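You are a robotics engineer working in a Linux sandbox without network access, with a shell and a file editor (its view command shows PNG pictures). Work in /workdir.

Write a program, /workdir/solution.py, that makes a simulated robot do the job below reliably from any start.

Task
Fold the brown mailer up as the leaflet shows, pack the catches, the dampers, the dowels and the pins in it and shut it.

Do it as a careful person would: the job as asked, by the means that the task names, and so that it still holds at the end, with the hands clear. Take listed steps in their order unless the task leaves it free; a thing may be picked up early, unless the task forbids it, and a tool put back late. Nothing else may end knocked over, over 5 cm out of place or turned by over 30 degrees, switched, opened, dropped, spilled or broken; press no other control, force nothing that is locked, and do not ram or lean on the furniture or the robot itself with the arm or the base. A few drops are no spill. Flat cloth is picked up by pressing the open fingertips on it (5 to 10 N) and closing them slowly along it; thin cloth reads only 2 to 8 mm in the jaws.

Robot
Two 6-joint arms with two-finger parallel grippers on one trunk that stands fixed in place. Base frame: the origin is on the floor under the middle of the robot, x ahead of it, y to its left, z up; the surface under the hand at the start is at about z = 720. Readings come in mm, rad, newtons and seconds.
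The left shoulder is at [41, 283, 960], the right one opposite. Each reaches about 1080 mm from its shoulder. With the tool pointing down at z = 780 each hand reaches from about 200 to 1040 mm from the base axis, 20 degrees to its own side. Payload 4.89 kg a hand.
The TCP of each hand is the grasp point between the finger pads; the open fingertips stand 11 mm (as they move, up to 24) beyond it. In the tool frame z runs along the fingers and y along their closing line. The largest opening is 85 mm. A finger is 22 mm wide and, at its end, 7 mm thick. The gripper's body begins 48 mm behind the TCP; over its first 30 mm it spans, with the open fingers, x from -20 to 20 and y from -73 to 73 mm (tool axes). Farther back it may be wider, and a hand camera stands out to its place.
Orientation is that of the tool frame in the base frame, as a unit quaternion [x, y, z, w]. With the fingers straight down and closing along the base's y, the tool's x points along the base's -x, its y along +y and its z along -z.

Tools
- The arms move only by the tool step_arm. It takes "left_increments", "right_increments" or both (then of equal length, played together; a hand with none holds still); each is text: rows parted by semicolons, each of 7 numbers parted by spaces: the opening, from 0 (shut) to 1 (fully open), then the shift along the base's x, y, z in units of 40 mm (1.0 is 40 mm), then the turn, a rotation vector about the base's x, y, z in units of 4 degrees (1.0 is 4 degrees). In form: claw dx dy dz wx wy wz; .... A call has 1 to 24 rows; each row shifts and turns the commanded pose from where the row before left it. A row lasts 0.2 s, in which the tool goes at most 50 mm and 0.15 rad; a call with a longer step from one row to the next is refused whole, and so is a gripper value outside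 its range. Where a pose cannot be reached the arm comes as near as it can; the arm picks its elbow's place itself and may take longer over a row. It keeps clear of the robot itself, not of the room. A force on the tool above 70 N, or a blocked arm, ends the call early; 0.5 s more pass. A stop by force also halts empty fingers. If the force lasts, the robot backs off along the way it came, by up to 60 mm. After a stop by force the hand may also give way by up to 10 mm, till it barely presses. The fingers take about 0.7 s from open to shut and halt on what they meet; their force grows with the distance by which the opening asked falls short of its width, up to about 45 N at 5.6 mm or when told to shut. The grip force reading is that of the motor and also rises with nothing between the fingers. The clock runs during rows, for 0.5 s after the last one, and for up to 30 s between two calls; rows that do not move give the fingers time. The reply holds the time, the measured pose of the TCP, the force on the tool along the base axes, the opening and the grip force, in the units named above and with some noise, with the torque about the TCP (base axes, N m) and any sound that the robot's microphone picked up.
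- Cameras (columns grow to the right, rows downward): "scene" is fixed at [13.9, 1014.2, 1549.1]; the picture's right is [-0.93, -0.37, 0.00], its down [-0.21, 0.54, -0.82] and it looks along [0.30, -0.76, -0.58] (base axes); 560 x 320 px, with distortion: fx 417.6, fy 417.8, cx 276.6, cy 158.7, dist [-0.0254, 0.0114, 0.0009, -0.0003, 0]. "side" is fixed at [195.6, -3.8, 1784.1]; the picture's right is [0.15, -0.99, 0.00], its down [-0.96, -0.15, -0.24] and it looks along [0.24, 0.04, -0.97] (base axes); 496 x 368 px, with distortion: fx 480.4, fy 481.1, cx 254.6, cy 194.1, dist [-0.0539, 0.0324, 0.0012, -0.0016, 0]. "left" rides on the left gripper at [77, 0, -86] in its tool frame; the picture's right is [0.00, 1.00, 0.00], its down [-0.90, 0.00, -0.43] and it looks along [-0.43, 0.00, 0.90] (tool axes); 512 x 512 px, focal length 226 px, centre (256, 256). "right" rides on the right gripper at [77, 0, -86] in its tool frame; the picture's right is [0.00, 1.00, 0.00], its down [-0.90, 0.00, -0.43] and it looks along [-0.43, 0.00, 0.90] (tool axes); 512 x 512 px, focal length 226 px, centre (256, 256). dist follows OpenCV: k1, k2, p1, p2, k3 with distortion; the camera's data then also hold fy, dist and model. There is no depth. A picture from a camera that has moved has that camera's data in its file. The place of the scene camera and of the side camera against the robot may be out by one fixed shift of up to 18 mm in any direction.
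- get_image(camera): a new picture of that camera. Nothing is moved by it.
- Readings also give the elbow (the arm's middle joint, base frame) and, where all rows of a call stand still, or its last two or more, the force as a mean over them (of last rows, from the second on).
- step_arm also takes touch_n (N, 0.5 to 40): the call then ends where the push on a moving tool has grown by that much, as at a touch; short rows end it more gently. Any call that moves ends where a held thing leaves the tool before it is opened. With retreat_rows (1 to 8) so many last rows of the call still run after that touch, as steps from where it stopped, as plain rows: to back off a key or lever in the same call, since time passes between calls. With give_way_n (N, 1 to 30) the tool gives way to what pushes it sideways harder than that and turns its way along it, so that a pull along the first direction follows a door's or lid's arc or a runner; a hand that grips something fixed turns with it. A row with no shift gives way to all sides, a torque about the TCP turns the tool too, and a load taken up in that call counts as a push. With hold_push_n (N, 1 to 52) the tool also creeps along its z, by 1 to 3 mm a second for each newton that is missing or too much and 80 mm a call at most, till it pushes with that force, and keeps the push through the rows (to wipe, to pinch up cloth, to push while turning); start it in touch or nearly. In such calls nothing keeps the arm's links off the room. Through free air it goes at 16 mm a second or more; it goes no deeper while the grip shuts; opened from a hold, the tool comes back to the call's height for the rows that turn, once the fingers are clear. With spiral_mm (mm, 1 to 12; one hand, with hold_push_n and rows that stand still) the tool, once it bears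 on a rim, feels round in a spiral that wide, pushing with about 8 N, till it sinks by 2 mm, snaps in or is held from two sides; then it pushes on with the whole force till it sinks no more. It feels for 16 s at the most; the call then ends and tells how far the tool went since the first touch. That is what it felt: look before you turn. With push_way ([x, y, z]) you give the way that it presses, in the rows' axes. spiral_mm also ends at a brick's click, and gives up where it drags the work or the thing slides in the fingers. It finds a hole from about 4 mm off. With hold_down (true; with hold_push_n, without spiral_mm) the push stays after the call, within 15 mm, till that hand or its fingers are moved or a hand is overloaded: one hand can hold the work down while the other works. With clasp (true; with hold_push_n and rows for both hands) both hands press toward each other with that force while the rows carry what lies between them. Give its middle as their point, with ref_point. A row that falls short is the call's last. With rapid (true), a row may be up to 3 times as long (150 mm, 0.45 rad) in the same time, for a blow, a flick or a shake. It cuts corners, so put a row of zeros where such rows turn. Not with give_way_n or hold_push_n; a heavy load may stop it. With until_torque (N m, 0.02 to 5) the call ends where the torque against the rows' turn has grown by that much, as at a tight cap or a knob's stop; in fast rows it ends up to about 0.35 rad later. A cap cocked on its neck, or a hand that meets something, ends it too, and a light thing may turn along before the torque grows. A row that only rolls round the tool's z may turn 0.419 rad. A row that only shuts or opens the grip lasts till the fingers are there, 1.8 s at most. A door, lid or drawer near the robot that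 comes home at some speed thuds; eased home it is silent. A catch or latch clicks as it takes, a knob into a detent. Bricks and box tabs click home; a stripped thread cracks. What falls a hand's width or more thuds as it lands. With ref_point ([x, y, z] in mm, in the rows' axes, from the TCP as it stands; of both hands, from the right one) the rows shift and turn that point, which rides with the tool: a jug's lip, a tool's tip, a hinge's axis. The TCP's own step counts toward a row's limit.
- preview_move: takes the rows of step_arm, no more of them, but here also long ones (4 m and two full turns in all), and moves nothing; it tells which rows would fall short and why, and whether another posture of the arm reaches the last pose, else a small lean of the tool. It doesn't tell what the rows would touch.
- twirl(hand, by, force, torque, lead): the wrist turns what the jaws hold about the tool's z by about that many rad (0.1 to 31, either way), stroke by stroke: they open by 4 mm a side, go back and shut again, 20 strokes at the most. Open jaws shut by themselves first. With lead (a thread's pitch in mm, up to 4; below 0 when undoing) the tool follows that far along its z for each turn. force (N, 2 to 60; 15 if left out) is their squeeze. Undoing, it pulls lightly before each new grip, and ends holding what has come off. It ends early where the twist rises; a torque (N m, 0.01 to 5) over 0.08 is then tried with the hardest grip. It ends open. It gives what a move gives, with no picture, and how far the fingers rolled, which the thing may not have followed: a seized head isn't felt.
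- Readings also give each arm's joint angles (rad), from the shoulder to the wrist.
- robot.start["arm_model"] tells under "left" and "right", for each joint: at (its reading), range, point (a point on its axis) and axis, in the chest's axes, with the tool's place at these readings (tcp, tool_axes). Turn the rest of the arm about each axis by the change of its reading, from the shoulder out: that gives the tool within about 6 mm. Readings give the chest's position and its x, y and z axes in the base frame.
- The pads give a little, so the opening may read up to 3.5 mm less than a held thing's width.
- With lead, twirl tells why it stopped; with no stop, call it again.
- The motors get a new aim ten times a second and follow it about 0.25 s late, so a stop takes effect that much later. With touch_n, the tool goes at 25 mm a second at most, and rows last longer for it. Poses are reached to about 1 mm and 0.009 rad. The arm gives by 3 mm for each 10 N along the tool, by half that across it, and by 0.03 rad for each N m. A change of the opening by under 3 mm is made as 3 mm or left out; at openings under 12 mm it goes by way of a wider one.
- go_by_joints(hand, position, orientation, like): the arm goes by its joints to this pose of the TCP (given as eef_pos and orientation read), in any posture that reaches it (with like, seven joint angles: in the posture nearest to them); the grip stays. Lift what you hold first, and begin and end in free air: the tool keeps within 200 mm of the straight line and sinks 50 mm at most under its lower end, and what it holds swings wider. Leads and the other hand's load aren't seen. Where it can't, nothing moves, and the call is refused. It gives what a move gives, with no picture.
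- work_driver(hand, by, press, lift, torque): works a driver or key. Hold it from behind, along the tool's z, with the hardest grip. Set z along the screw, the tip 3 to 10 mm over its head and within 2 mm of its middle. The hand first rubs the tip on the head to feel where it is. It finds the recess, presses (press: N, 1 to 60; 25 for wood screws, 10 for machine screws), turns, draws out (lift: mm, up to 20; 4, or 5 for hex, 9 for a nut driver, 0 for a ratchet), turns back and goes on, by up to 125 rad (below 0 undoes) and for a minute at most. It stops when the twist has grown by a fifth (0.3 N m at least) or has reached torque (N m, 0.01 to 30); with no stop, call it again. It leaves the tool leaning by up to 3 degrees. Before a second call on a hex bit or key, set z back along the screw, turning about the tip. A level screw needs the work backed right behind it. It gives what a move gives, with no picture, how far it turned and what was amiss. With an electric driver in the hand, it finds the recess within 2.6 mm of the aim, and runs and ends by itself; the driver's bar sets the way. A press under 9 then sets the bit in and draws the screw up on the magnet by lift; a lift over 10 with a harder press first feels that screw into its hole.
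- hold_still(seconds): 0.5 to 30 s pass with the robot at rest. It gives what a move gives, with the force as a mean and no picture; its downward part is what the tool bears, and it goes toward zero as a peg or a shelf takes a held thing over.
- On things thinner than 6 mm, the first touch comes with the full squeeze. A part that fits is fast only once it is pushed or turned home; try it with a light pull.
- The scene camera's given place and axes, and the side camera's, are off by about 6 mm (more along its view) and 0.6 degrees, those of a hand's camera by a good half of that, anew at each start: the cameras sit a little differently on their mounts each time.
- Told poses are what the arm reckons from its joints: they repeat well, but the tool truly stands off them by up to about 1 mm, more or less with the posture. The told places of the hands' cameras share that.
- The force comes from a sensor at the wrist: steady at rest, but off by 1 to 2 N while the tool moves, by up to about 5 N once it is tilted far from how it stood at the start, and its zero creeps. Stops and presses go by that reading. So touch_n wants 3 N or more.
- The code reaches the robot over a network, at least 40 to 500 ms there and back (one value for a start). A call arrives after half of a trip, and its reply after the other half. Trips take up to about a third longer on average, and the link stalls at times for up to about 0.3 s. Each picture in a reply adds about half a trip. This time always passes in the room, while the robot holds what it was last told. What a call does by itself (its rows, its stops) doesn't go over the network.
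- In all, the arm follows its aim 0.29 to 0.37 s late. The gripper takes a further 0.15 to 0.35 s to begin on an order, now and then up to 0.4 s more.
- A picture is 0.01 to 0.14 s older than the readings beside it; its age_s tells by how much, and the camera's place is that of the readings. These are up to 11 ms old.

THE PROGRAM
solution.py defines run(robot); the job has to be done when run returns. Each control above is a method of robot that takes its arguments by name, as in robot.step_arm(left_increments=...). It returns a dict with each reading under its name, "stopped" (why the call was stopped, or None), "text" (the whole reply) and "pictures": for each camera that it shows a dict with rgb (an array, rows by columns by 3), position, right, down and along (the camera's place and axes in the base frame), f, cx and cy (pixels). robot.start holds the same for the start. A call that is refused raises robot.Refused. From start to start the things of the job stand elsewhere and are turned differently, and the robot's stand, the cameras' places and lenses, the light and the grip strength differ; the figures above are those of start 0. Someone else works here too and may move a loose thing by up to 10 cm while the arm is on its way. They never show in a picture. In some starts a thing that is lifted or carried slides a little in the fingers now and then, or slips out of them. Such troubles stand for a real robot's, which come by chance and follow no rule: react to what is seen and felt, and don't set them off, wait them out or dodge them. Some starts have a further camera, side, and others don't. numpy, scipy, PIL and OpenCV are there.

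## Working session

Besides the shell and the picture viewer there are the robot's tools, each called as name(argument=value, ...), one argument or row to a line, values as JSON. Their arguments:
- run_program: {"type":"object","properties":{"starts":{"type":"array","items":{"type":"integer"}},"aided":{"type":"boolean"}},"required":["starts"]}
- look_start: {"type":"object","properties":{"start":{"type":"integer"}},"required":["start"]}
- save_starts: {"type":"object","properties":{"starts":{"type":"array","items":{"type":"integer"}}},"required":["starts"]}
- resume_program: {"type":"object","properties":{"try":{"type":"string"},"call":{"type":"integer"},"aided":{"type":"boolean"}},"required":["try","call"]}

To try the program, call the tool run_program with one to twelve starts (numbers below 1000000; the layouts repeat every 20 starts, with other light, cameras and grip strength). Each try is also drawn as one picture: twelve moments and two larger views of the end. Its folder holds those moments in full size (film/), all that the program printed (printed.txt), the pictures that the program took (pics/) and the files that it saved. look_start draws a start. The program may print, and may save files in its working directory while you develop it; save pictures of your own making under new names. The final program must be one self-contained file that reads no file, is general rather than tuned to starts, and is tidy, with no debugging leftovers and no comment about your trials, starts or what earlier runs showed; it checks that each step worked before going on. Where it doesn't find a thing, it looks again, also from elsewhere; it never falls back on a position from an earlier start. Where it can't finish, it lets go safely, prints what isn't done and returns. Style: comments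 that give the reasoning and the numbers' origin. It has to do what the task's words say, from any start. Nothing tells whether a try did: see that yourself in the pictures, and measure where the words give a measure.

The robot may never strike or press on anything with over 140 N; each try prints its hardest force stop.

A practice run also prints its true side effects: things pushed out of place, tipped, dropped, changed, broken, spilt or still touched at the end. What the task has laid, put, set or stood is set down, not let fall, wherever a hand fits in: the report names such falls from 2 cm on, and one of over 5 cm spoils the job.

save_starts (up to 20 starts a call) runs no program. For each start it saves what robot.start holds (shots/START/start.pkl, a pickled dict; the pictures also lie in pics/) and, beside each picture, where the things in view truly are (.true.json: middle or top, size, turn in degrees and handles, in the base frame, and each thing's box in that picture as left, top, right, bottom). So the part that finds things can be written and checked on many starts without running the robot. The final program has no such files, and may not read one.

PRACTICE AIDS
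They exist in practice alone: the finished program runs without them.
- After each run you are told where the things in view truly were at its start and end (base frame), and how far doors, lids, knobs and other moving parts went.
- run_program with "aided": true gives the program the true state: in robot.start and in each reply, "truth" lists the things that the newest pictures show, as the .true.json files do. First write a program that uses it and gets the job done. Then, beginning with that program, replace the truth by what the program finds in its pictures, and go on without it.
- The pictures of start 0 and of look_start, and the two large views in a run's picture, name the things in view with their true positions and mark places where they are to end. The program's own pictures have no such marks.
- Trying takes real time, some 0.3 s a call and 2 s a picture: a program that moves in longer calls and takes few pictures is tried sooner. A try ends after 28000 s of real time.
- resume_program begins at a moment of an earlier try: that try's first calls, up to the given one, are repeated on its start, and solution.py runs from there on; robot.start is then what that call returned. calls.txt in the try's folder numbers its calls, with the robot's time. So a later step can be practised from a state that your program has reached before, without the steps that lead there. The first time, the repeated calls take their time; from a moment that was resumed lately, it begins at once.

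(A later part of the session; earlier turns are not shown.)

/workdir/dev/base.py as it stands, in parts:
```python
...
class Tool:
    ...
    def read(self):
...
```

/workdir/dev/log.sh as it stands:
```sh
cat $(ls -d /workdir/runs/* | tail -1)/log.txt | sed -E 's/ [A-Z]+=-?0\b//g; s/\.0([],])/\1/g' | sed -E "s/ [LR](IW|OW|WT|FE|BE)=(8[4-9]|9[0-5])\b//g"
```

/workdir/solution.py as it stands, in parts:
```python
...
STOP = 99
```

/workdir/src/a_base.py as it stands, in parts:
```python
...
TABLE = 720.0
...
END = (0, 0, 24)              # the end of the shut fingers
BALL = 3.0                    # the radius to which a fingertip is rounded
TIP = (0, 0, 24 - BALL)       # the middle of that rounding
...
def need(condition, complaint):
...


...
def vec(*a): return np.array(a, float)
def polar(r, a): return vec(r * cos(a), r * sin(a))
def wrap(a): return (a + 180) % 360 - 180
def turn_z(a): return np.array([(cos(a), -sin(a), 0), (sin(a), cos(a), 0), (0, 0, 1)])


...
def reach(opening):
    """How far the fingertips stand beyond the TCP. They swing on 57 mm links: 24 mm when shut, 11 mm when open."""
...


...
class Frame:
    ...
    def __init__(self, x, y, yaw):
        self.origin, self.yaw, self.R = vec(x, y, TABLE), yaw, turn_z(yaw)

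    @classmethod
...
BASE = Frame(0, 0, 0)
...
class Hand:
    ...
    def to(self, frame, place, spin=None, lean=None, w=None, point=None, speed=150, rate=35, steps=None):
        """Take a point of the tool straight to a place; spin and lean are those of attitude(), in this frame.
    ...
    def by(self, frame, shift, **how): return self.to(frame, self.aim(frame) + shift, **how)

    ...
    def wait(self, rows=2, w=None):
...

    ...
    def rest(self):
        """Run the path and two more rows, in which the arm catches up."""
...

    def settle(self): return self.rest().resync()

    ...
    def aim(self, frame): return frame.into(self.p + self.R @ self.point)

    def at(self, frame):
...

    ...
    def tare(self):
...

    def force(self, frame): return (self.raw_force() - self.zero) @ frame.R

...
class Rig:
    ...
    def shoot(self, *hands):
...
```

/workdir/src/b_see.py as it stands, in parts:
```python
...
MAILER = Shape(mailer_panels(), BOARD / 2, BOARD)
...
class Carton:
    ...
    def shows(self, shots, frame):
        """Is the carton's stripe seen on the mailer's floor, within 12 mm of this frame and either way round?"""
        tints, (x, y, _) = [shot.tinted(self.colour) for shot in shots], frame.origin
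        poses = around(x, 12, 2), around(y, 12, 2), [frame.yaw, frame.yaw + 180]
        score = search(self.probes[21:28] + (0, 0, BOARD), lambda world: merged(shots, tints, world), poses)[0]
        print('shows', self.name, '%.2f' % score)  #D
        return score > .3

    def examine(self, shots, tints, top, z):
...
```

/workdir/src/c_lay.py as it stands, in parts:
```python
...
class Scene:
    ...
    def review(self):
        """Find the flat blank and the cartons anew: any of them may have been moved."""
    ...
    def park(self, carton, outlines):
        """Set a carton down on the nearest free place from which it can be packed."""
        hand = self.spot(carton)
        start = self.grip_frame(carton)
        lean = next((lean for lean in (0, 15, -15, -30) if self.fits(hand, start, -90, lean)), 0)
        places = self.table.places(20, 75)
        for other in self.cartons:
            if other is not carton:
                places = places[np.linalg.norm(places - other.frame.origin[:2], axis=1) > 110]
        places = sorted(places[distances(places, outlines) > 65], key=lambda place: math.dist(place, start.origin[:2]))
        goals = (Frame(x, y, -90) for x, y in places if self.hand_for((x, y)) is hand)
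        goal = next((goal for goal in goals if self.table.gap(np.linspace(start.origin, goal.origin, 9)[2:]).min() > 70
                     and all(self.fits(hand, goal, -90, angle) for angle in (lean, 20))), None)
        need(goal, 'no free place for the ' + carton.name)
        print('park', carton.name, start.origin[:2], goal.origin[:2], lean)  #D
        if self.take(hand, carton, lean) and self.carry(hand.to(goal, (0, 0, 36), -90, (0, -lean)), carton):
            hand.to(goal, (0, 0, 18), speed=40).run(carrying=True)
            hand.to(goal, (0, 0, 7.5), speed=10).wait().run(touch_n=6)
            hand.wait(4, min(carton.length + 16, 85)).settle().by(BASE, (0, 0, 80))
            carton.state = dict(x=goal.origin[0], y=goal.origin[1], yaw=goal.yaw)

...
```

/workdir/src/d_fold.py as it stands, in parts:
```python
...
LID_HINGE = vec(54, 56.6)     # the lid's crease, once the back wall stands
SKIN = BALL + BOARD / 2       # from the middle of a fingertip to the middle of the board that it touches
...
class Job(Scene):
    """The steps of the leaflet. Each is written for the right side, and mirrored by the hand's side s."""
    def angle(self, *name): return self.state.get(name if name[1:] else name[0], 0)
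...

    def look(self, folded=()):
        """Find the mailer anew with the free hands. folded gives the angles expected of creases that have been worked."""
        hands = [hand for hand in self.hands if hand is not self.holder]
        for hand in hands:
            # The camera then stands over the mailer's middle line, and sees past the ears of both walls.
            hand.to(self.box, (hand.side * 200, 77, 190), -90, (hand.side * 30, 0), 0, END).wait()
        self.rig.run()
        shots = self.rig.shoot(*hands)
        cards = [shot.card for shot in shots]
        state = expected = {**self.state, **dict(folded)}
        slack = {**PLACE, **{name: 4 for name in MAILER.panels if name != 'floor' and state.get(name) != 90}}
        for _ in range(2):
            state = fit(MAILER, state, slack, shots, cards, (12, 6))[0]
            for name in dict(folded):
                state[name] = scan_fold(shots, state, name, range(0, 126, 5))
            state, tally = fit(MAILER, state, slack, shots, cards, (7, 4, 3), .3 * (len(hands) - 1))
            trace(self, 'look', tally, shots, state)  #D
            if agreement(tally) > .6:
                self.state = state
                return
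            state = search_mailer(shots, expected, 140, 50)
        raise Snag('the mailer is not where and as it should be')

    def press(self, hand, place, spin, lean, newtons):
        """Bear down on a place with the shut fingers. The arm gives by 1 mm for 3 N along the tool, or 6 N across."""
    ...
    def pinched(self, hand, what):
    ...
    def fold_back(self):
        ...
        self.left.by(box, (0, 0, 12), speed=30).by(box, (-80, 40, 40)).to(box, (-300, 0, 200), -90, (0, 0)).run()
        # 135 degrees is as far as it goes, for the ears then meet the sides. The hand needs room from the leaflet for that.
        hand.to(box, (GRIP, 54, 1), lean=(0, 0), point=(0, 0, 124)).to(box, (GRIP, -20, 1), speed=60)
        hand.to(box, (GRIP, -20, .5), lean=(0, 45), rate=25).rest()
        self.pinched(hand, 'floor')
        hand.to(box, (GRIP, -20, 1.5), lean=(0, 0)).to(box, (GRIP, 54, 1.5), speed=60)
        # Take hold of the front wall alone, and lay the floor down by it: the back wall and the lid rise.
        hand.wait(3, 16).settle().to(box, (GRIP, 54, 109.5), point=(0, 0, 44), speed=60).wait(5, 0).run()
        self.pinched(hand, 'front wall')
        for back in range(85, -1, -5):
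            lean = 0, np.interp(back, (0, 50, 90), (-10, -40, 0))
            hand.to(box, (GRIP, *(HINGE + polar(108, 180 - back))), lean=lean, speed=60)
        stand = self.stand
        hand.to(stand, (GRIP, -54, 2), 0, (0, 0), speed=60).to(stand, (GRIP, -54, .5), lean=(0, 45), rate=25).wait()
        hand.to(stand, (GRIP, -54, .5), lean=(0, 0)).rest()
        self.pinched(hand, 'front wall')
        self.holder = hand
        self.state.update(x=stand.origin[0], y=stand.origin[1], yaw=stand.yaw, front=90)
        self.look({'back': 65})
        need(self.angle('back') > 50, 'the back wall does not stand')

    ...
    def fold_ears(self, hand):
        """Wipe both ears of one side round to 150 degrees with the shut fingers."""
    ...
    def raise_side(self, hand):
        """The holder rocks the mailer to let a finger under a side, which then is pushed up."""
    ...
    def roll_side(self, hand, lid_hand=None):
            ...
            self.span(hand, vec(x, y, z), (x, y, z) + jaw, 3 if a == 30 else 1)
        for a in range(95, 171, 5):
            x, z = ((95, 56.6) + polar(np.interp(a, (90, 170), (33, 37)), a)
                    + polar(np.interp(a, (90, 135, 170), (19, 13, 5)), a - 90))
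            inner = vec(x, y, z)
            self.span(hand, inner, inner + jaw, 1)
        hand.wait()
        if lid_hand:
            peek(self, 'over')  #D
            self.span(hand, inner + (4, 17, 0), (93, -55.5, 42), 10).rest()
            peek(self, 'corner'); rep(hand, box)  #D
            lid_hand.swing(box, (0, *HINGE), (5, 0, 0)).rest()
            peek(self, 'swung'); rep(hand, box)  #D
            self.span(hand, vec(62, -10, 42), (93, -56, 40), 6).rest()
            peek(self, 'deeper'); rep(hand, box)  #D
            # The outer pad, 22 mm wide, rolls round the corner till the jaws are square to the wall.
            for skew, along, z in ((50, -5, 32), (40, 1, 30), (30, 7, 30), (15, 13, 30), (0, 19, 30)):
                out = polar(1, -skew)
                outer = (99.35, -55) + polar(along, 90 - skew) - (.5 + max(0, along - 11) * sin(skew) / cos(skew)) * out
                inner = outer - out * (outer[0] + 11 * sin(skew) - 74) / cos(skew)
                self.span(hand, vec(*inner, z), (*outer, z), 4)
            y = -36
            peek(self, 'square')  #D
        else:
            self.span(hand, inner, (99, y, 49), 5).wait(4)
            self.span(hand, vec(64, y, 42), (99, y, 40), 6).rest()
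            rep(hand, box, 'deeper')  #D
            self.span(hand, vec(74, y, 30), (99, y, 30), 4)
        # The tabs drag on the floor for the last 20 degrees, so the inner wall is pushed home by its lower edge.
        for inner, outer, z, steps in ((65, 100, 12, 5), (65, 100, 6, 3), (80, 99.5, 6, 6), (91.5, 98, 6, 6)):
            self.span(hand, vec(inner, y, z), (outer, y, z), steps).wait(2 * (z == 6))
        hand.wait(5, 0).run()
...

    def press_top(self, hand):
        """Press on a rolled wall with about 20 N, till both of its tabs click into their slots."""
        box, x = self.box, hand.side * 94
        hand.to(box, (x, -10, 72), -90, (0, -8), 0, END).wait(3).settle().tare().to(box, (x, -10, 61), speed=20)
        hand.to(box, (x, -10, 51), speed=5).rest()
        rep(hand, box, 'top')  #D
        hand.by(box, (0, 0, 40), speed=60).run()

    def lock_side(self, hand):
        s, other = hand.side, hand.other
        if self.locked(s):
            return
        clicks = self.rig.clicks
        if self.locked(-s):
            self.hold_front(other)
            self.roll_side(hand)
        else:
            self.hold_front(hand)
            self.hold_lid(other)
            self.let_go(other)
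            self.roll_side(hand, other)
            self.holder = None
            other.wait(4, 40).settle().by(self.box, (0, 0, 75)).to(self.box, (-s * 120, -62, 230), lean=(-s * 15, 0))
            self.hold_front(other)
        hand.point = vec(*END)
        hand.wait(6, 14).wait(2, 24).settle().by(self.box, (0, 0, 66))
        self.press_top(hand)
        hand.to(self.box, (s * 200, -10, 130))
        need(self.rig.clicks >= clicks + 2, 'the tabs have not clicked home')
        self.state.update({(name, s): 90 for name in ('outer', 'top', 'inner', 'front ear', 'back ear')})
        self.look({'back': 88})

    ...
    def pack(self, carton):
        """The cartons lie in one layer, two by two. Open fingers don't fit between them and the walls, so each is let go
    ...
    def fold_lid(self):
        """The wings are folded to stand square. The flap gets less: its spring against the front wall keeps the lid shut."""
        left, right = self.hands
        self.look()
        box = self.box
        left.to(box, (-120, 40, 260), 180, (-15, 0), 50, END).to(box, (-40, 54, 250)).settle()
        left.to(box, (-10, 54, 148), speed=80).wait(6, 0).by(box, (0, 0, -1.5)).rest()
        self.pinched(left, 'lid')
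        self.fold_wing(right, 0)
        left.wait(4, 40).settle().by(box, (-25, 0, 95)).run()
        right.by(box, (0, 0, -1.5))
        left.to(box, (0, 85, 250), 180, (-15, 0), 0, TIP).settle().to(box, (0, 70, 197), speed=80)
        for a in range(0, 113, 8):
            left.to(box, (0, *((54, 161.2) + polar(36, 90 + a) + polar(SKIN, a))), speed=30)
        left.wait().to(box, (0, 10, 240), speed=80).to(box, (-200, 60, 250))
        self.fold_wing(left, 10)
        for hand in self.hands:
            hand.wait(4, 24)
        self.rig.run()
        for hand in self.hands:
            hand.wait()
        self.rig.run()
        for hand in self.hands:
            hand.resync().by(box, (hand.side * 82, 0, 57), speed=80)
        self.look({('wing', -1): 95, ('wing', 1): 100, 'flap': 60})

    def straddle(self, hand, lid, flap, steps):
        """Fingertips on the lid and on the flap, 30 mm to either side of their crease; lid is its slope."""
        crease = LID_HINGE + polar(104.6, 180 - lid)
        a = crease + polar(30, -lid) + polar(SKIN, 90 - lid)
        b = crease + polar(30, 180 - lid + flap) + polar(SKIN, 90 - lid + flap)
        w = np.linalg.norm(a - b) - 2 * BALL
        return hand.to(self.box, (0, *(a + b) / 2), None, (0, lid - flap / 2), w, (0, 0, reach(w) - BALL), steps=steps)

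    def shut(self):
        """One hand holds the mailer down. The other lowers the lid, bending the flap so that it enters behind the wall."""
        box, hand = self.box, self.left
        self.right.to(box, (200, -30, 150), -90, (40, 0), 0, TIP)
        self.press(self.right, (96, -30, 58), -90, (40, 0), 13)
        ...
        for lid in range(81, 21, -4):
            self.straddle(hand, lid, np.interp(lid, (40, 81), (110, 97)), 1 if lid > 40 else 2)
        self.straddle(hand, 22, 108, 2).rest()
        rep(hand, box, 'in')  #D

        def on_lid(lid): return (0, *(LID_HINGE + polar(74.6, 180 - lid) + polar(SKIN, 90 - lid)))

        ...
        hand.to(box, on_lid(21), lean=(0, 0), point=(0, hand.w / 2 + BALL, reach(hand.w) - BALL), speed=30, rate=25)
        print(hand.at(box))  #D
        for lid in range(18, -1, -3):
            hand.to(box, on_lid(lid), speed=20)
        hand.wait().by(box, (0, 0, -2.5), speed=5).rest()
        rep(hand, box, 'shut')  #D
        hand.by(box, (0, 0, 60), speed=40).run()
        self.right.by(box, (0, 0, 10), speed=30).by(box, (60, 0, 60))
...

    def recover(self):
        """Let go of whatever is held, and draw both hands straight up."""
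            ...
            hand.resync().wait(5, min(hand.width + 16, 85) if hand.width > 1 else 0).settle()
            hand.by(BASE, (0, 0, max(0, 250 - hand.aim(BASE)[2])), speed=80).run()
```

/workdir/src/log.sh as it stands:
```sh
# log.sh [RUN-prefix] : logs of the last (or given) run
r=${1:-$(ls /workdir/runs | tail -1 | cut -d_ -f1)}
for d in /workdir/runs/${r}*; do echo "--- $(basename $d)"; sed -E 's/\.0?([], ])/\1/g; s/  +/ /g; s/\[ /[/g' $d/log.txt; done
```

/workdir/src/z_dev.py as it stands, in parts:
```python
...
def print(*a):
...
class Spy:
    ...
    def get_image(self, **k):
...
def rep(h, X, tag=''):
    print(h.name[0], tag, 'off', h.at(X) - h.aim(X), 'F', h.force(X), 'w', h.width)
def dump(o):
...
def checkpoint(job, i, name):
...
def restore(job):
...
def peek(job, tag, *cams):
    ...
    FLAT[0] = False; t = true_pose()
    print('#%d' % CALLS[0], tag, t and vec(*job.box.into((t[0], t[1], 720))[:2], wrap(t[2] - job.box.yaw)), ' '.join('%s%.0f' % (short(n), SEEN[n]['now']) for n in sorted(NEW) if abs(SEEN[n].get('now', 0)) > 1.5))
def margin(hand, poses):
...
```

resume_program(
  try="048_start15",
  call=190,
  aided=true,
)

```text
start 15: the program ran to its end; ended at 705 s after 68 calls; force stops 0; side effects: none; picture: runs/049_start15/film.png
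truly, at the start (base frame, mm): brown mailer middle [435.0, 15.0, 721.0], turned -97.0 degrees; catches middle [494.0, 334.0, 729.0], turned -6.0 degrees; brown mailer inside top [439.0, 14.0, 723.0], turned -97.0 degrees; dampers middle [599.0, 290.0, 729.0], turned 107.0 degrees; dowels middle [502.0, -266.0, 729.0], turned 2.0 degrees; pins middle [390.0, -317.0, 729.0], turned -91.0 degrees; brown mailer right lid wing middle [583.0, -111.0, 721.0], turned to 0.0 degrees (shut 90.0, open 0.0); brown mailer right back ear middle [500.0, -113.0, 721.0], turned to 0.0 degrees (shut 90.0, open 0.0); brown mailer tuck flap middle [671.0, -14.0, 721.0], turned to -0.0 degrees (shut 90.0, open 0.0); mailer leaflet middle [822.0, 32.0, 853.0], turned -80.0 degrees; brown mailer lid middle [595.0, -5.0, 721.0], turned to -0.0 degrees (shut 90.0, open 0.0); brown mailer right inner wall middle [412.0, -171.0, 721.0], turned to 0.0 degrees (shut 90.0, open 0.0); brown mailer left lid wing middle [609.0, 101.0, 721.0], turned to 0.0 degrees (shut 90.0, open 0.0); brown mailer right wall top middle [416.0, -141.0, 721.0], turned to 0.0 degrees (shut 90.0, open 0.0); brown mailer back wall middle [516.0, 5.0, 721.0], turned to -0.0 degrees (shut 90.0, open 0.0); brown mailer right outer wall middle [420.0, -111.0, 721.0], turned to -0.0 degrees (shut 90.0, open 0.0)
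truly, at the end (base frame, mm): brown mailer middle [449.0, 2.0, 721.0], turned -91.0 degrees; catches middle [431.0, 35.0, 732.0], turned -91.0 degrees; brown mailer inside top [453.0, 2.0, 723.0], turned -91.0 degrees; dampers middle [473.0, 35.0, 732.0], turned 89.0 degrees; dowels middle [428.0, -39.0, 732.0], turned 89.0 degrees; pins middle [475.0, -40.0, 732.0], turned -90.0 degrees; brown mailer left lid wing middle [450.0, 88.0, 796.0], turned to 92.0 degrees (shut 90.0, open 0.0); brown mailer left wall top middle [451.0, 97.0, 776.0], turned to 92.8 degrees (shut 90.0, open 0.0); brown mailer right lid wing middle [447.0, -81.0, 796.0], turned to 103.3 degrees (shut 90.0, open 0.0); brown mailer right wall top middle [447.0, -93.0, 777.0], turned to 84.4 degrees (shut 90.0, open 0.0); brown mailer left back ear middle [481.0, 96.0, 747.0], turned to 89.5 degrees (shut 90.0, open 0.0); brown mailer left outer wall middle [451.0, 100.0, 749.0], turned to 89.5 degrees (shut 90.0, open 0.0); brown mailer left inner wall middle [451.0, 93.0, 749.0], turned to 86.5 degrees (shut 90.0, open 0.0); brown mailer right outer wall middle [447.0, -97.0, 749.0], turned to 89.5 degrees (shut 90.0, open 0.0); brown mailer right inner wall middle [448.0, -90.0, 750.0], turned to 94.8 degrees (shut 90.0, open 0.0); brown mailer left front ear middle [421.0, 97.0, 747.0], turned to 89.5 degrees (shut 90.0, open 0.0)
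truly, parts that move: brown mailer right lid wing turns from 90 (shut) to 0 (open) degrees: 0 at the start, 0 to 172 on the way, 103.3 at the end; brown mailer right back ear turns from 90 (shut) to 0 (open) degrees: 0 at the start, 0 to 90.1 on the way, 89.5 at the end; brown mailer tuck flap turns from 90 (shut) to 0 (open) degrees: -0 at the start, -1.3 to 104.4 on the way, 49.1 at the end; brown mailer lid turns from 90 (shut) to 0 (open) degrees: -0 at the start, -1.8 to 86.1 on the way, 51.6 at the end; brown mailer right inner wall turns from 90 (shut) to 0 (open) degrees: 0 at the start, 0 to 110.2 on the way, 94.8 at the end; brown mailer left lid wing turns from 90 (shut) to 0 (open) degrees: 0 at the start, 0 to 168.7 on the way, 92 at the end; brown mailer right wall top turns from 90 (shut) to 0 (open) degrees: 0 at the start, 0 to 97.6 on the way, 84.4 at the end; brown mailer back wall turns from 90 (shut) to 0 (open) degrees: -0 at the start, -0 to 90.7 on the way, 90 at the end
```

```bash
cd /workdir; sh src/log.sh
```

```text
--- 049_start15
== 10 packing the dampers at call 190
#193 dampers [600 289.1 107.8] q 0.87 0.94 [1.2 0.6 9 -0.8 0 ]
grip dampers 69.9 20.9
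l put off [-0 -0.1 -0.3] F [0.3 0.4 0.4] w 69.9
shows dampers 0.38
[-0.5 -0.3 12 ] 0
== 11 packing the dowels at call 201
#203 dowels [557.8 -323.8 89.8] q 0.87 0.93 [-0.2 0.8 9 0.2 0 ]
grip dowels 55.7 13.1
r put off [-0.2 -0.3 0.3] F [-0.1 0.1 -0.3] w 55.7
shows dowels 1.00
[-0.7 -1.4 12 ] 0
== 12 packing the pins at call 211
#214 pins [478.3 -423.2 -90.7] q 1.03 0.92 [0.7 1.7 9 0.7 0 ]
grip pins 51.9 21.2
r put off [-0.2 0.1 -0.6] F [-0.1 -0.2 -0.2] w 51.9
shows pins 1.00
[-0.5 1.7 12 ] 0
== 13 the wings and the flap at call 222
#225 look [440.1 -6.5 -92.3] ag 0.94 [1.1 -0 -0.3] Fr90 Ba89 | LBE90 LIW86 LOW90 LWT93 RBE90 ROW90 RWT84
l lid off [-0.4 0.8 1.6] F [1.4 0.6 2.6] w 2.9
r wing off [0.1 -1.1 0 ] F [0.2 1 -0.6] w 7.5
l wing off [-0.3 -0 0.4] F [1.1 2.7 0.5] w 10.4
#243 look [448 -3.6 -91.1] ag 0.98 [0.5 -0.2 -0.4] Fl51 Lw96 Rw106 | LLW92 RLW104 TF54
== 14 shutting the lid at call 243
r press off [0.1 -0.3 3.1] F [1.1 -0.5 11.4] w 0.0
l in off [-0.2 2.5 4.3] F [-1.1 0.8 7.5] w 42.0
[-0.3 -11.2 93.2]
NOTE #250 ['r5 (left hand): the held thing left the tool]
l shut off [-0.1 2.3 5 ] F [-1.7 2.5 12.3] w 37.1
#255 look [448.6 1 -91 ] ag 0.82 [0.6 -0.3 0 ] Li50 | RIW95
Not done: shutting the lid (the lid does not stay shut).
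```

```bash
cd /workdir; python3 - <<'E'
s=open('src/d_fold.py').read()
s=s.replace("""1 if lid > 40 else 2)
""","""1 if lid > 40 else 2)
            if lid in (61, 41, 33, 29, 25): hand.rest(); peek(self, lid, 'side', 'right'); rep(hand, box)  #D
""")
s=s.replace("""        rep(hand, box, 'in')  #D
""","""        peek(self, 'in', 'side', 'right'); rep(hand, box, 'in')  #D
""")
s=s.replace("""        rep(hand, box, 'shut')  #D
""","""        peek(self, 'shut', 'side', 'right'); rep(hand, box, 'shut')  #D
""")
s=s.replace("        print(hand.at(box))  #D\n","")
open('src/d_fold.py','w').write(s)
s=open('src/z_dev.py').read()
s=s.replace("""if abs(SEEN[n].get('now', 0)) > 1.5))""","""if abs(SEEN[n].get('now', 0) - LASTTRU.get(n, 0)) > 1.5)); LASTTRU.update({n: SEEN[n].get('now', 0) for n in NEW})""")
open('src/z_dev.py','w').write(s)
E
python3 src/mk.py from 049 14
```

```text
resume 049_start15 call 243
```

resume_program(
  try="049_start15",
  call=243,
  aided=true,
)

```text
start 15: the program ran to its end; ended at 716 s after 34 calls; force stops 0; side effects: none; picture: runs/050_start15/film.png
truly, at the start (base frame, mm): brown mailer middle [435.0, 15.0, 721.0], turned -97.0 degrees; catches middle [494.0, 334.0, 729.0], turned -6.0 degrees; brown mailer inside top [439.0, 14.0, 723.0], turned -97.0 degrees; dampers middle [599.0, 290.0, 729.0], turned 107.0 degrees; dowels middle [502.0, -266.0, 729.0], turned 2.0 degrees; pins middle [390.0, -317.0, 729.0], turned -91.0 degrees; brown mailer right lid wing middle [583.0, -111.0, 721.0], turned to 0.0 degrees (shut 90.0, open 0.0); brown mailer right back ear middle [500.0, -113.0, 721.0], turned to 0.0 degrees (shut 90.0, open 0.0); brown mailer tuck flap middle [671.0, -14.0, 721.0],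 turned to -0.0 degrees (shut 90.0, open 0.0); mailer leaflet middle [822.0, 32.0, 853.0], turned -80.0 degrees; brown mailer lid middle [595.0, -5.0, 721.0], turned to -0.0 degrees (shut 90.0, open 0.0); brown mailer right inner wall middle [412.0, -171.0, 721.0], turned to 0.0 degrees (shut 90.0, open 0.0); brown mailer left lid wing middle [609.0, 101.0, 721.0], turned to 0.0 degrees (shut 90.0, open 0.0); brown mailer right wall top middle [416.0, -141.0, 721.0], turned to 0.0 degrees (shut 90.0, open 0.0); brown mailer back wall middle [516.0, 5.0, 721.0], turned to -0.0 degrees (shut 90.0, open 0.0); brown mailer right outer wall middle [420.0, -111.0, 721.0], turned to -0.0 degrees (shut 90.0, open 0.0)
truly, at the end (base frame, mm): brown mailer left wall top middle [449.0, 95.0, 776.0], turned to 92.7 degrees (shut 90.0, open 0.0); brown mailer right wall top middle [446.0, -95.0, 777.0], turned to 84.4 degrees (shut 90.0, open 0.0); brown mailer left outer wall middle [449.0, 99.0, 749.0], turned to 89.5 degrees (shut 90.0, open 0.0); brown mailer left lid wing middle [449.0, 86.0, 755.0], turned to 92.0 degrees (shut 90.0, open 0.0); brown mailer left inner wall middle [449.0, 91.0, 749.0], turned to 86.5 degrees (shut 90.0, open 0.0); brown mailer right outer wall middle [446.0, -98.0, 749.0], turned to 89.5 degrees (shut 90.0, open 0.0); brown mailer right inner wall middle [446.0, -91.0, 750.0], turned to 94.8 degrees (shut 90.0, open 0.0); brown mailer right lid wing middle [446.0, -82.0, 756.0], turned to 103.3 degrees (shut 90.0, open 0.0); brown mailer lid middle [448.0, 0.0, 775.0], turned to 90.3 degrees (shut 90.0, open 0.0); brown mailer back wall middle [501.0, -1.0, 749.0], turned to 91.3 degrees (shut 90.0, open 0.0); brown mailer tuck flap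 middle [396.0, 1.0, 749.0], turned to 89.3 degrees (shut 90.0, open 0.0); brown mailer front wall middle [393.0, 1.0, 749.0], turned to 89.1 degrees (shut 90.0, open 0.0); mailer leaflet middle [822.0, 32.0, 853.0], turned -80.0 degrees
truly, parts that move: brown mailer right lid wing turns from 90 (shut) to 0 (open) degrees: 0 at the start, 0 to 172 on the way, 103.3 at the end; brown mailer right back ear turns from 90 (shut) to 0 (open) degrees: 0 at the start, 0 to 0 on the way, 0 at the end; brown mailer tuck flap turns from 90 (shut) to 0 (open) degrees: -0 at the start, -0.2 to 108.2 on the way, 89.3 at the end; brown mailer lid turns from 90 (shut) to 0 (open) degrees: -0 at the start, -1.8 to 90.3 on the way, 90.3 at the end; brown mailer right inner wall turns from 90 (shut) to 0 (open) degrees: 0 at the start, 0 to 94.8 on the way, 94.8 at the end; brown mailer left lid wing turns from 90 (shut) to 0 (open) degrees: 0 at the start, 0 to 168.7 on the way, 92 at the end; brown mailer right wall top turns from 90 (shut) to 0 (open) degrees: 0 at the start, 0 to 84.4 on the way, 84.4 at the end; brown mailer back wall turns from 90 (shut) to 0 (open) degrees: -0 at the start, -0 to 91.4 on the way, 91.3 at the end
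```

```bash
cd /workdir; sh src/log.sh; ls runs/050*/pics | grep right.png | tail -9 | tr '\n' ' '
```

```text
--- 050_start15
== 14 shutting the lid at call 243
r press off [-0.5 -0.6 3.1] F [-0.2 -1.5 12.5] w 0.0
#251 61 [-0.6 0 0.3] BW91 FW90 LLW92 LWT93 L27 RIW95 RLW103 ROW90 RWT84 TF103
l off [-0.2 -0.3 1.4] F [0.3 0.7 4.1] w 37.7
#254 41 [-0.6 0 0.3] L46 TF108
l off [-0.2 -0.4 2.2] F [1 -1.4 3.9] w 36.8
#257 33 [-0.6 0 0.3] L54
l off [-0.1 -0.7 2.1] F [0.8 -1.9 3.4] w 36.8
#260 29 [-0.6 0 0.3] L58
l off [-0.2 -0.7 1.7] F [0.9 -3 4.2] w 37.1
#263 25 [-0.6 0.3 0.2] L63
l off [-0 -0.6 1.8] F [0.8 -3.8 3.9] w 37.1
#266 in [-0.6 0.9 0 ] L65
l in off [-0.2 0.1 1.2] F [-0.4 -2 3.7] w 38.9
NOTE #267 ['r4 (left hand): the held thing left the tool]
#270 shut [-2.1 -1.1 0.6] L90 TF89
l shut off [0.4 0.6 0.5] F [0.2 1.5 3.5] w 36.5
#274 look [446.8 -0.6 -91 ] ag 0.94 [0.6 -0.9 -0.1] Li83 | LIW86 LOW90
Not done: shutting the lid (the lid does not stay shut).
303_right.png 306_right.png 309_right.png 312_right.png 315_right.png 318_right.png 322_right.png 326_right.png 328_right.png 
```

```bash
cd /workdir; rm -f /tmp/v.png; python3 - <<'E'
import cv2,glob,numpy as np,pickle
d=glob.glob('/workdir/runs/050*')[0]
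a=cv2.imread(d+'/fit_274.jpg'); 
p=sorted(glob.glob(d+'/pics/*right.png'))
top=np.hstack([a[130:380,130:430],a[130:380,600:900]])
b=np.hstack([cv2.imread(f)[100:400,0:400] for f in (p[-6],p[-4],p[-3])])
cv2.imwrite('/tmp/v.png',np.vstack([cv2.resize(top,None,fx=2,fy=2,interpolation=cv2.INTER_CUBIC),b]))
E
```

```text
(no output)
```

View /tmp/v.png

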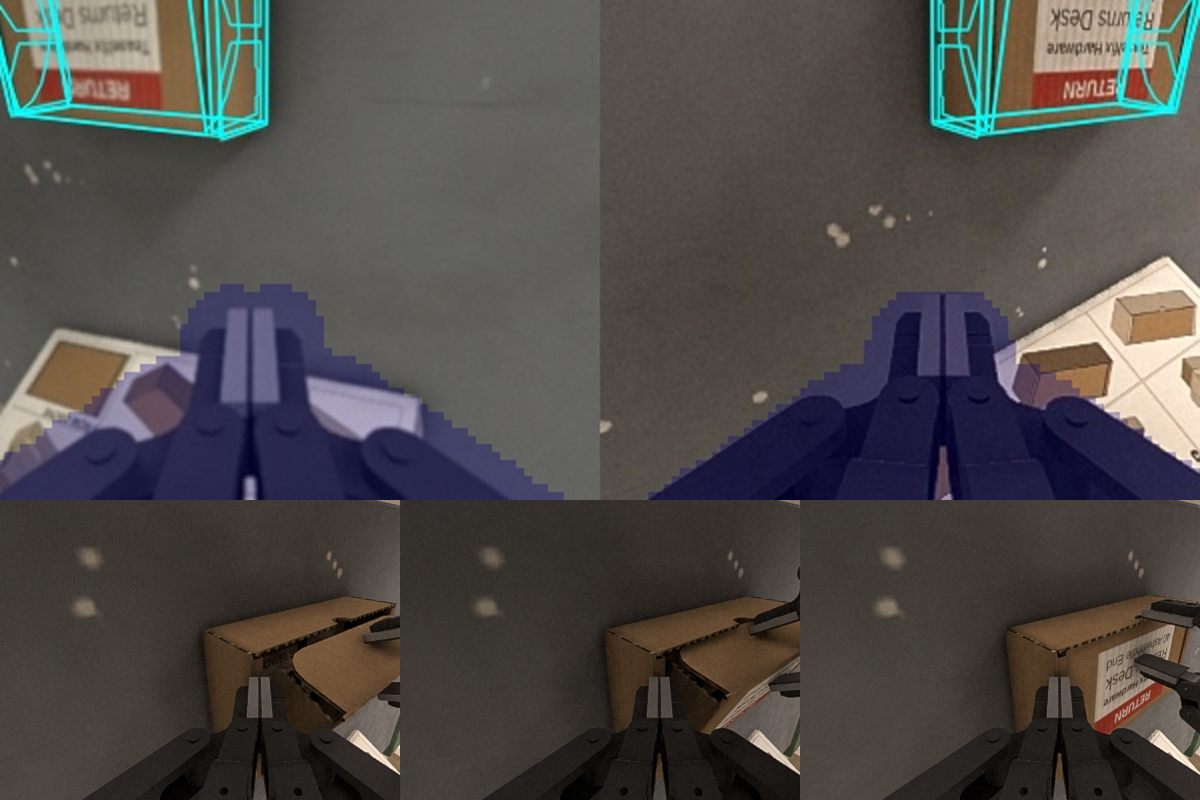

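```bash
cd /workdir; python3 - <<'E'
s=open('src/d_fold.py').read()
a=s.index("    def straddle("); b=s.index("    def recover(")
s=s[:a]+'''    def straddle(self, hand, slope, flap, away=0, **how):
        """Fingertips on the lid and on the flap, 30 mm to either side of their crease, or that far away from there."""
        crease = LID_HINGE + polar(104.6, 180 - slope)
        a = crease + polar(30, -slope) + polar(SKIN, 90 - slope)
        b = crease + polar(30, 180 - slope + flap) + polar(SKIN, 90 - slope + flap)
        w, lean = np.linalg.norm(a - b) - 2 * BALL, slope - flap / 2
        middle = (a + b) / 2 + polar(away, 90 - lean)
        return hand.to(self.box, (0, *middle), 180, (0, lean), w, (0, 0, reach(w) - BALL), **how)

    def shut(self):
        """One hand holds the mailer down. The other lowers the lid, with the flap bent to 113 degrees, at which its edge
        passes 8 mm behind the front wall."""
        box, hand = self.box, self.left
        start = min(90, 180 - self.angle('back') - self.angle('lid'))
        self.right.to(box, (200, -30, 150), -90, (40, 0), 0, TIP)
        hand.to(box, (-150, 40, 260), 180, (0, 10), 50, END)
        self.press(self.right, (96, -30, 58), -90, (40, 0), 13)
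        self.straddle(hand, start, 70, 75).settle()
        self.straddle(hand, start, 70, speed=60)
        self.straddle(hand, start - 4, 92, speed=15).wait(3)
        self.straddle(hand, start - 8, 113, speed=15).wait(4).run()
        peek(self, 'bent'); rep(hand, box)  #D
        need(hand.width < hand.w + 2.5, 'the flap does not bend')
        for slope in np.arange(start - 11, 22, -3):
            self.straddle(hand, slope, 113, steps=1 if slope > 40 else 2)
        self.straddle(hand, 22, 113, steps=2).rest()
        peek(self, 'in'); rep(hand, box)  #D
        need(hand.at(box)[2] - hand.aim(box)[2] < 3.5, 'the flap has not entered')

        def on_lid(slope): return (0, *(LID_HINGE + polar(74.6, 180 - slope) + polar(SKIN, 90 - slope)))

        # From here the finger on the lid pushes alone.
        hand.to(box, on_lid(21), lean=(0, 0), point=(0, hand.w / 2 + BALL, reach(hand.w) - BALL), speed=30, rate=25)
        for slope in range(18, -1, -3):
            hand.to(box, on_lid(slope), speed=20)
        hand.wait().by(box, (0, 0, -3), speed=5).rest()
        rep(hand, box, 'shut')  #D
        hand.by(box, (0, 0, 60), speed=40).run()
        self.right.by(box, (0, 0, 10), speed=30).by(box, (60, 0, 60))
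        self.look({'flap': 89, 'lid': 89})
        if self.angle('lid') > 70:
            # From low down, each degree of the lid moves its far edge by 5 mm against the table.
            self.look({'lid': 89}, 100)
        need(self.angle('lid') > 85, 'the lid does not stay shut')

'''+s[b:]
s=s.replace("def look(self, folded=()):","def look(self, folded=(), height=190):").replace("(hand.side * 200, 77, 190), -90","(hand.side * 200, 77, height), -90")
s=s.replace("""        self.look({('wing', -1): 95, ('wing', 1): 100, 'flap': 60})
""","""        self.look({('wing', -1): 95, ('wing', 1): 100, 'flap': 55})
        need(min(self.angle('wing', -1), self.angle('wing', 1)) > 84 and self.angle('flap') > 35, 'the wings or the flap stand out')
""")
s=s.replace("""        self.pinched(hand, 'front wall')
        self.holder, self.state['front'] = hand, 90
""","""        self.pinched(hand, 'front wall')
        self.holder, self.state['front'] = hand, 90
        if math.dist(box.origin, self.stand.origin) > 15 or abs(wrap(box.yaw - self.stand.yaw)) > 4:
            hand.to(self.stand, (s * 35, -54, 21.5), -90 + 90 * s, (s * 15, 0), speed=50, rate=15).rest()
            self.state.update(self.stand.state)
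            self.look()
""")
s=s.replace("self.state.update(x=stand.origin[0], y=stand.origin[1], yaw=stand.yaw, front=90)","self.state.update(stand.state, front=90)")
s=s.replace("""    def press_top(self, hand):
        \"\"\"Press on a rolled wall with about 20 N, till both of its tabs click into their slots.\"\"\"
        box, x = self.box, hand.side * 94
        hand.to(box, (x, -10, 72), -90, (0, -8), 0, END).wait(3).settle().tare().to(box, (x, -10, 61), speed=20)
        hand.to(box, (x, -10, 51), speed=5).rest()
        rep(hand, box, 'top')  #D
        hand.by(box, (0, 0, 40), speed=60).run()
""","""    def press_top(self, hand, y):
        \"\"\"Press on a rolled wall with about 20 N, to make its tabs click into their slots. The hand leans off the lid.\"\"\"
        box, x = self.box, hand.side * 94
        hand.to(box, (x, y, 72), -90, (0, -8 if y < 0 else -20), 0, END).wait(3).settle().tare()
        hand.to(box, (x, y, 61), speed=20).to(box, (x, y, 51), speed=5).rest()
        rep(hand, box, 'top')  #D
        hand.by(box, (0, 0, 25), speed=60).run()
""")
s=s.replace("""        self.press_top(hand)
        hand.to(self.box, (s * 200, -10, 130))
""","""        for y in (-10, 22, -28):
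            if self.rig.clicks < clicks + 2:
                self.press_top(hand, y)
        hand.to(self.box, (s * 200, -10, 130))
""")
s=s.replace("            peek(self, 'over')  #D\n","").replace("            peek(self, 'swung'); rep(hand, box)  #D\n","").replace("            peek(self, 'square')  #D\n","")
s=s.replace("""            hand.by(BASE, (0, 0, max(0, 250 - hand.aim(BASE)[2])), speed=80).run()
""","""            hand.by(BASE, (0, 0, max(0, 250 - hand.aim(BASE)[2])), speed=80).run()
        if self.angle('back') > 50:
            self.look({name: self.state.get(name, 0) for name in MAILER.panels if name != 'floor' and self.state.get(name) != 90})
        elif self.bench:
            self.review()
""")
open('src/d_fold.py','w').write(s)
s=open('src/a_base.py').read()
s=s.replace("""        self.origin, self.yaw, self.R = vec(x, y, TABLE), yaw, turn_z(yaw)
""","""        self.origin, self.yaw, self.R, self.state = vec(x, y, TABLE), yaw, turn_z(yaw), dict(x=x, y=y, yaw=yaw)
""")
open('src/a_base.py','w').write(s)
s=open('src/c_lay.py').read()
s=s.replace("carton.state = dict(x=goal.origin[0], y=goal.origin[1], yaw=goal.yaw)","carton.state = goal.state")
open('src/c_lay.py','w').write(s)
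s=open('src/b_see.py').read()
s=s.replace("        return score > .3\n","        return score > .2\n")
open('src/b_see.py','w').write(s)
s=open('src/z_dev.py').read()
s=s.replace("""    print(h.name[0], tag, 'off', h.at(X) - h.aim(X), 'F', h.force(X), 'w', h.width)""","""    print('  ' + h.name[0], tag, h.at(X) - h.aim(X), 'F', h.force(X).round(), h.width)""")
open('src/z_dev.py','w').write(s)
E
cat > src/e_main.py <<'E'


def run(robot):
    robot = Spy(robot)  #D
    job = Job(robot)
    left, right = job.hands
    steps = [('finding the things', job.survey), ('laying the blank ready', job.lay_out), ('the back and front walls', job.fold_back),
             ('the left ears', lambda: job.fold_ears(left)), ('the right ears', lambda: job.fold_ears(right)),
             ('raising the right side', lambda: job.raise_side(right)), ('raising the left side', lambda: job.raise_side(left)),
             ('locking the right side', lambda: job.lock_side(right)), ('locking the left side', lambda: job.lock_side(left)),
             *[('packing the ' + carton.name, lambda carton=carton: job.pack(carton)) for carton in job.cartons],
             ('the wings and the flap', job.fold_lid), ('shutting the lid', job.shut)]
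    first = restore(job)  #D
    for k, (name, step) in enumerate(steps):
        if k < first: continue  #D
        checkpoint(job, k, name)  #D
        if k >= STOP: return  #D
        for attempt in range(3):
            try:
                if attempt:
                    job.recover()
                step()
                break
            except (Snag, robot.Refused) as snag:
                print('SNAG %s: %s.' % (name, snag))
                job.rig.shoot(); robot.get_image(camera='scene'); peek(job, 'snag')  #D
            except Exception: print(traceback.format_exc()[-700:]); return  #D
        else:
            print('Not done: ' + name)
            return
    print('The mailer is folded, packed and shut.')
E
cat > src/log.sh <<'E'
# log.sh [RUN-prefix] [v] : logs of the last (or given) run; without v only what is unusual
r=${1:-$(ls /workdir/runs | tail -1 | cut -d_ -f1)}
for d in /workdir/runs/${r}*; do echo "--- $(basename $d)"; sed -E 's/\.0?([], ])/\1/g; s/([^ ])  +/\1 /g; s/\[ +/[/g' $d/log.txt | if [ -n "$2" ]; then cat; else grep -vE "^  [lr] |^== |left the tool|click, click|^grip|^sag|^shows .* (1|0.[5-9])|touch"; fi; done
E
python3 src/mk.py; python3 dev/lay.py 2>/dev/null | head -24
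```

```text
0 [383.0, 38.0] -94.0 [720.0, 723.0] | ([746.0, -104.0, 853.0], [420.0, 193.0, 265.0], -105.0, 0) | [[522.0, 260.0], [401.0, 349.0], [363.0, -369.0], [450.0, -243.0]]
1 [507.0, -3.0] -88.0 [720.0, 723.0] | None | [[620.0, 397.0], [739.0, 194.0], [759.0, -211.0], [666.0, -372.0]]
2 [589.0, 59.0] 138.0 [720.0, 723.0] | ([919.0, 82.0, 853.0], [420.0, 193.0, 265.0], -75.0, 0) | [[547.0, 315.0], [689.0, 275.0], [547.0, -398.0], [628.0, -331.0]]
3 [453.0, -140.0] -45.0 [720.0, 723.0] | None | [[408.0, 297.0], [530.0, 266.0], [493.0, -481.0], [392.0, -318.0]]
4 [511.0, -73.0] -80.0 [720.0, 723.0] | None | [[450.0, 235.0], [744.0, 174.0], [652.0, -251.0], [537.0, -405.0]]
5 [654.0, 48.0] 173.0 [720.0, 723.0] | None | [[514.0, 342.0], [523.0, 247.0], [588.0, -363.0], [814.0, -279.0]]
6 [492.0, 56.0] -60.0 [720.0, 723.0] | ([865.0, 179.0, 853.0], [420.0, 193.0, 265.0], -80.0, 0) | [[671.0, 322.0], [468.0, 431.0], [718.0, -94.0], [520.0, -360.0]]
7 [662.0, 110.0] 97.0 [720.0, 723.0] | None | [[530.0, 300.0], [633.0, 408.0], [827.0, -225.0], [627.0, -274.0]]
8 [680.0, -158.0] 100.0 [720.0, 723.0] | None | [[574.0, 116.0], [647.0, 196.0], [718.0, -478.0], [462.0, -318.0]]
9 [385.0, -43.0] -94.0 [720.0, 723.0] | ([770.0, -78.0, 853.0], [420.0, 193.0, 265.0], -94.0, 0) | [[558.0, 136.0], [386.0, 232.0], [386.0, -354.0], [409.0, -479.0]]
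10 [555.0, 110.0] -120.0 [720.0, 723.0] | None | [[816.0, 227.0], [476.0, 379.0], [687.0, -183.0], [575.0, -169.0]]
11 [598.0, 119.0] -126.0 [720.0, 723.0] | None | [[508.0, 366.0], [618.0, 402.0], [493.0, -136.0], [561.0, -262.0]]
12 [611.0, -15.0] -150.0 [720.0, 723.0] | None | [[594.0, 239.0], [602.0, 359.0], [710.0, -419.0], [501.0, -247.0]]
13 [580.0, 91.0] -87.0 [720.0, 723.0] | None | [[541.0, 448.0], [685.0, 297.0], [486.0, -141.0], [677.0, -207.0]]
14 [490.0, 51.0] 32.0 [720.0, 723.0] | None | [[653.0, 255.0], [553.0, 400.0], [391.0, -332.0], [543.0, -248.0]]
15 [435.0, 15.0] -97.0 [720.0, 723.0] | ([822.0, 32.0, 853.0], [420.0, 193.0, 265.0], -80.0, 0) | [[494.0, 334.0], [599.0, 290.0], [502.0, -266.0], [390.0, -317.0]]
16 [559.0, 11.0] -37.0 [720.0, 723.0] | None | [[546.0, 341.0], [450.0, 293.0], [597.0, -386.0], [458.0, -285.0]]
17 [491.0, -11.0] -71.0 [720.0, 723.0] | ([862.0, 30.0, 853.0], [420.0, 193.0, 265.0], -90.0, 0) | [[522.0, 333.0], [439.0, 423.0], [385.0, -286.0], [616.0, -252.0]]
18 [569.0, -86.0] -62.0 [720.0, 723.0] | None | [[635.0, 340.0], [503.0, 265.0], [680.0, -351.0], [519.0, -343.0]]
19 [472.0, -94.0] 20.0 [720.0, 723.0] | ([799.0, 10.0, 853.0], [420.0, 193.0, 265.0], -90.0, 0) | [[391.0, 368.0], [525.0, 344.0], [534.0, -358.0], [357.0, -382.0]]
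```

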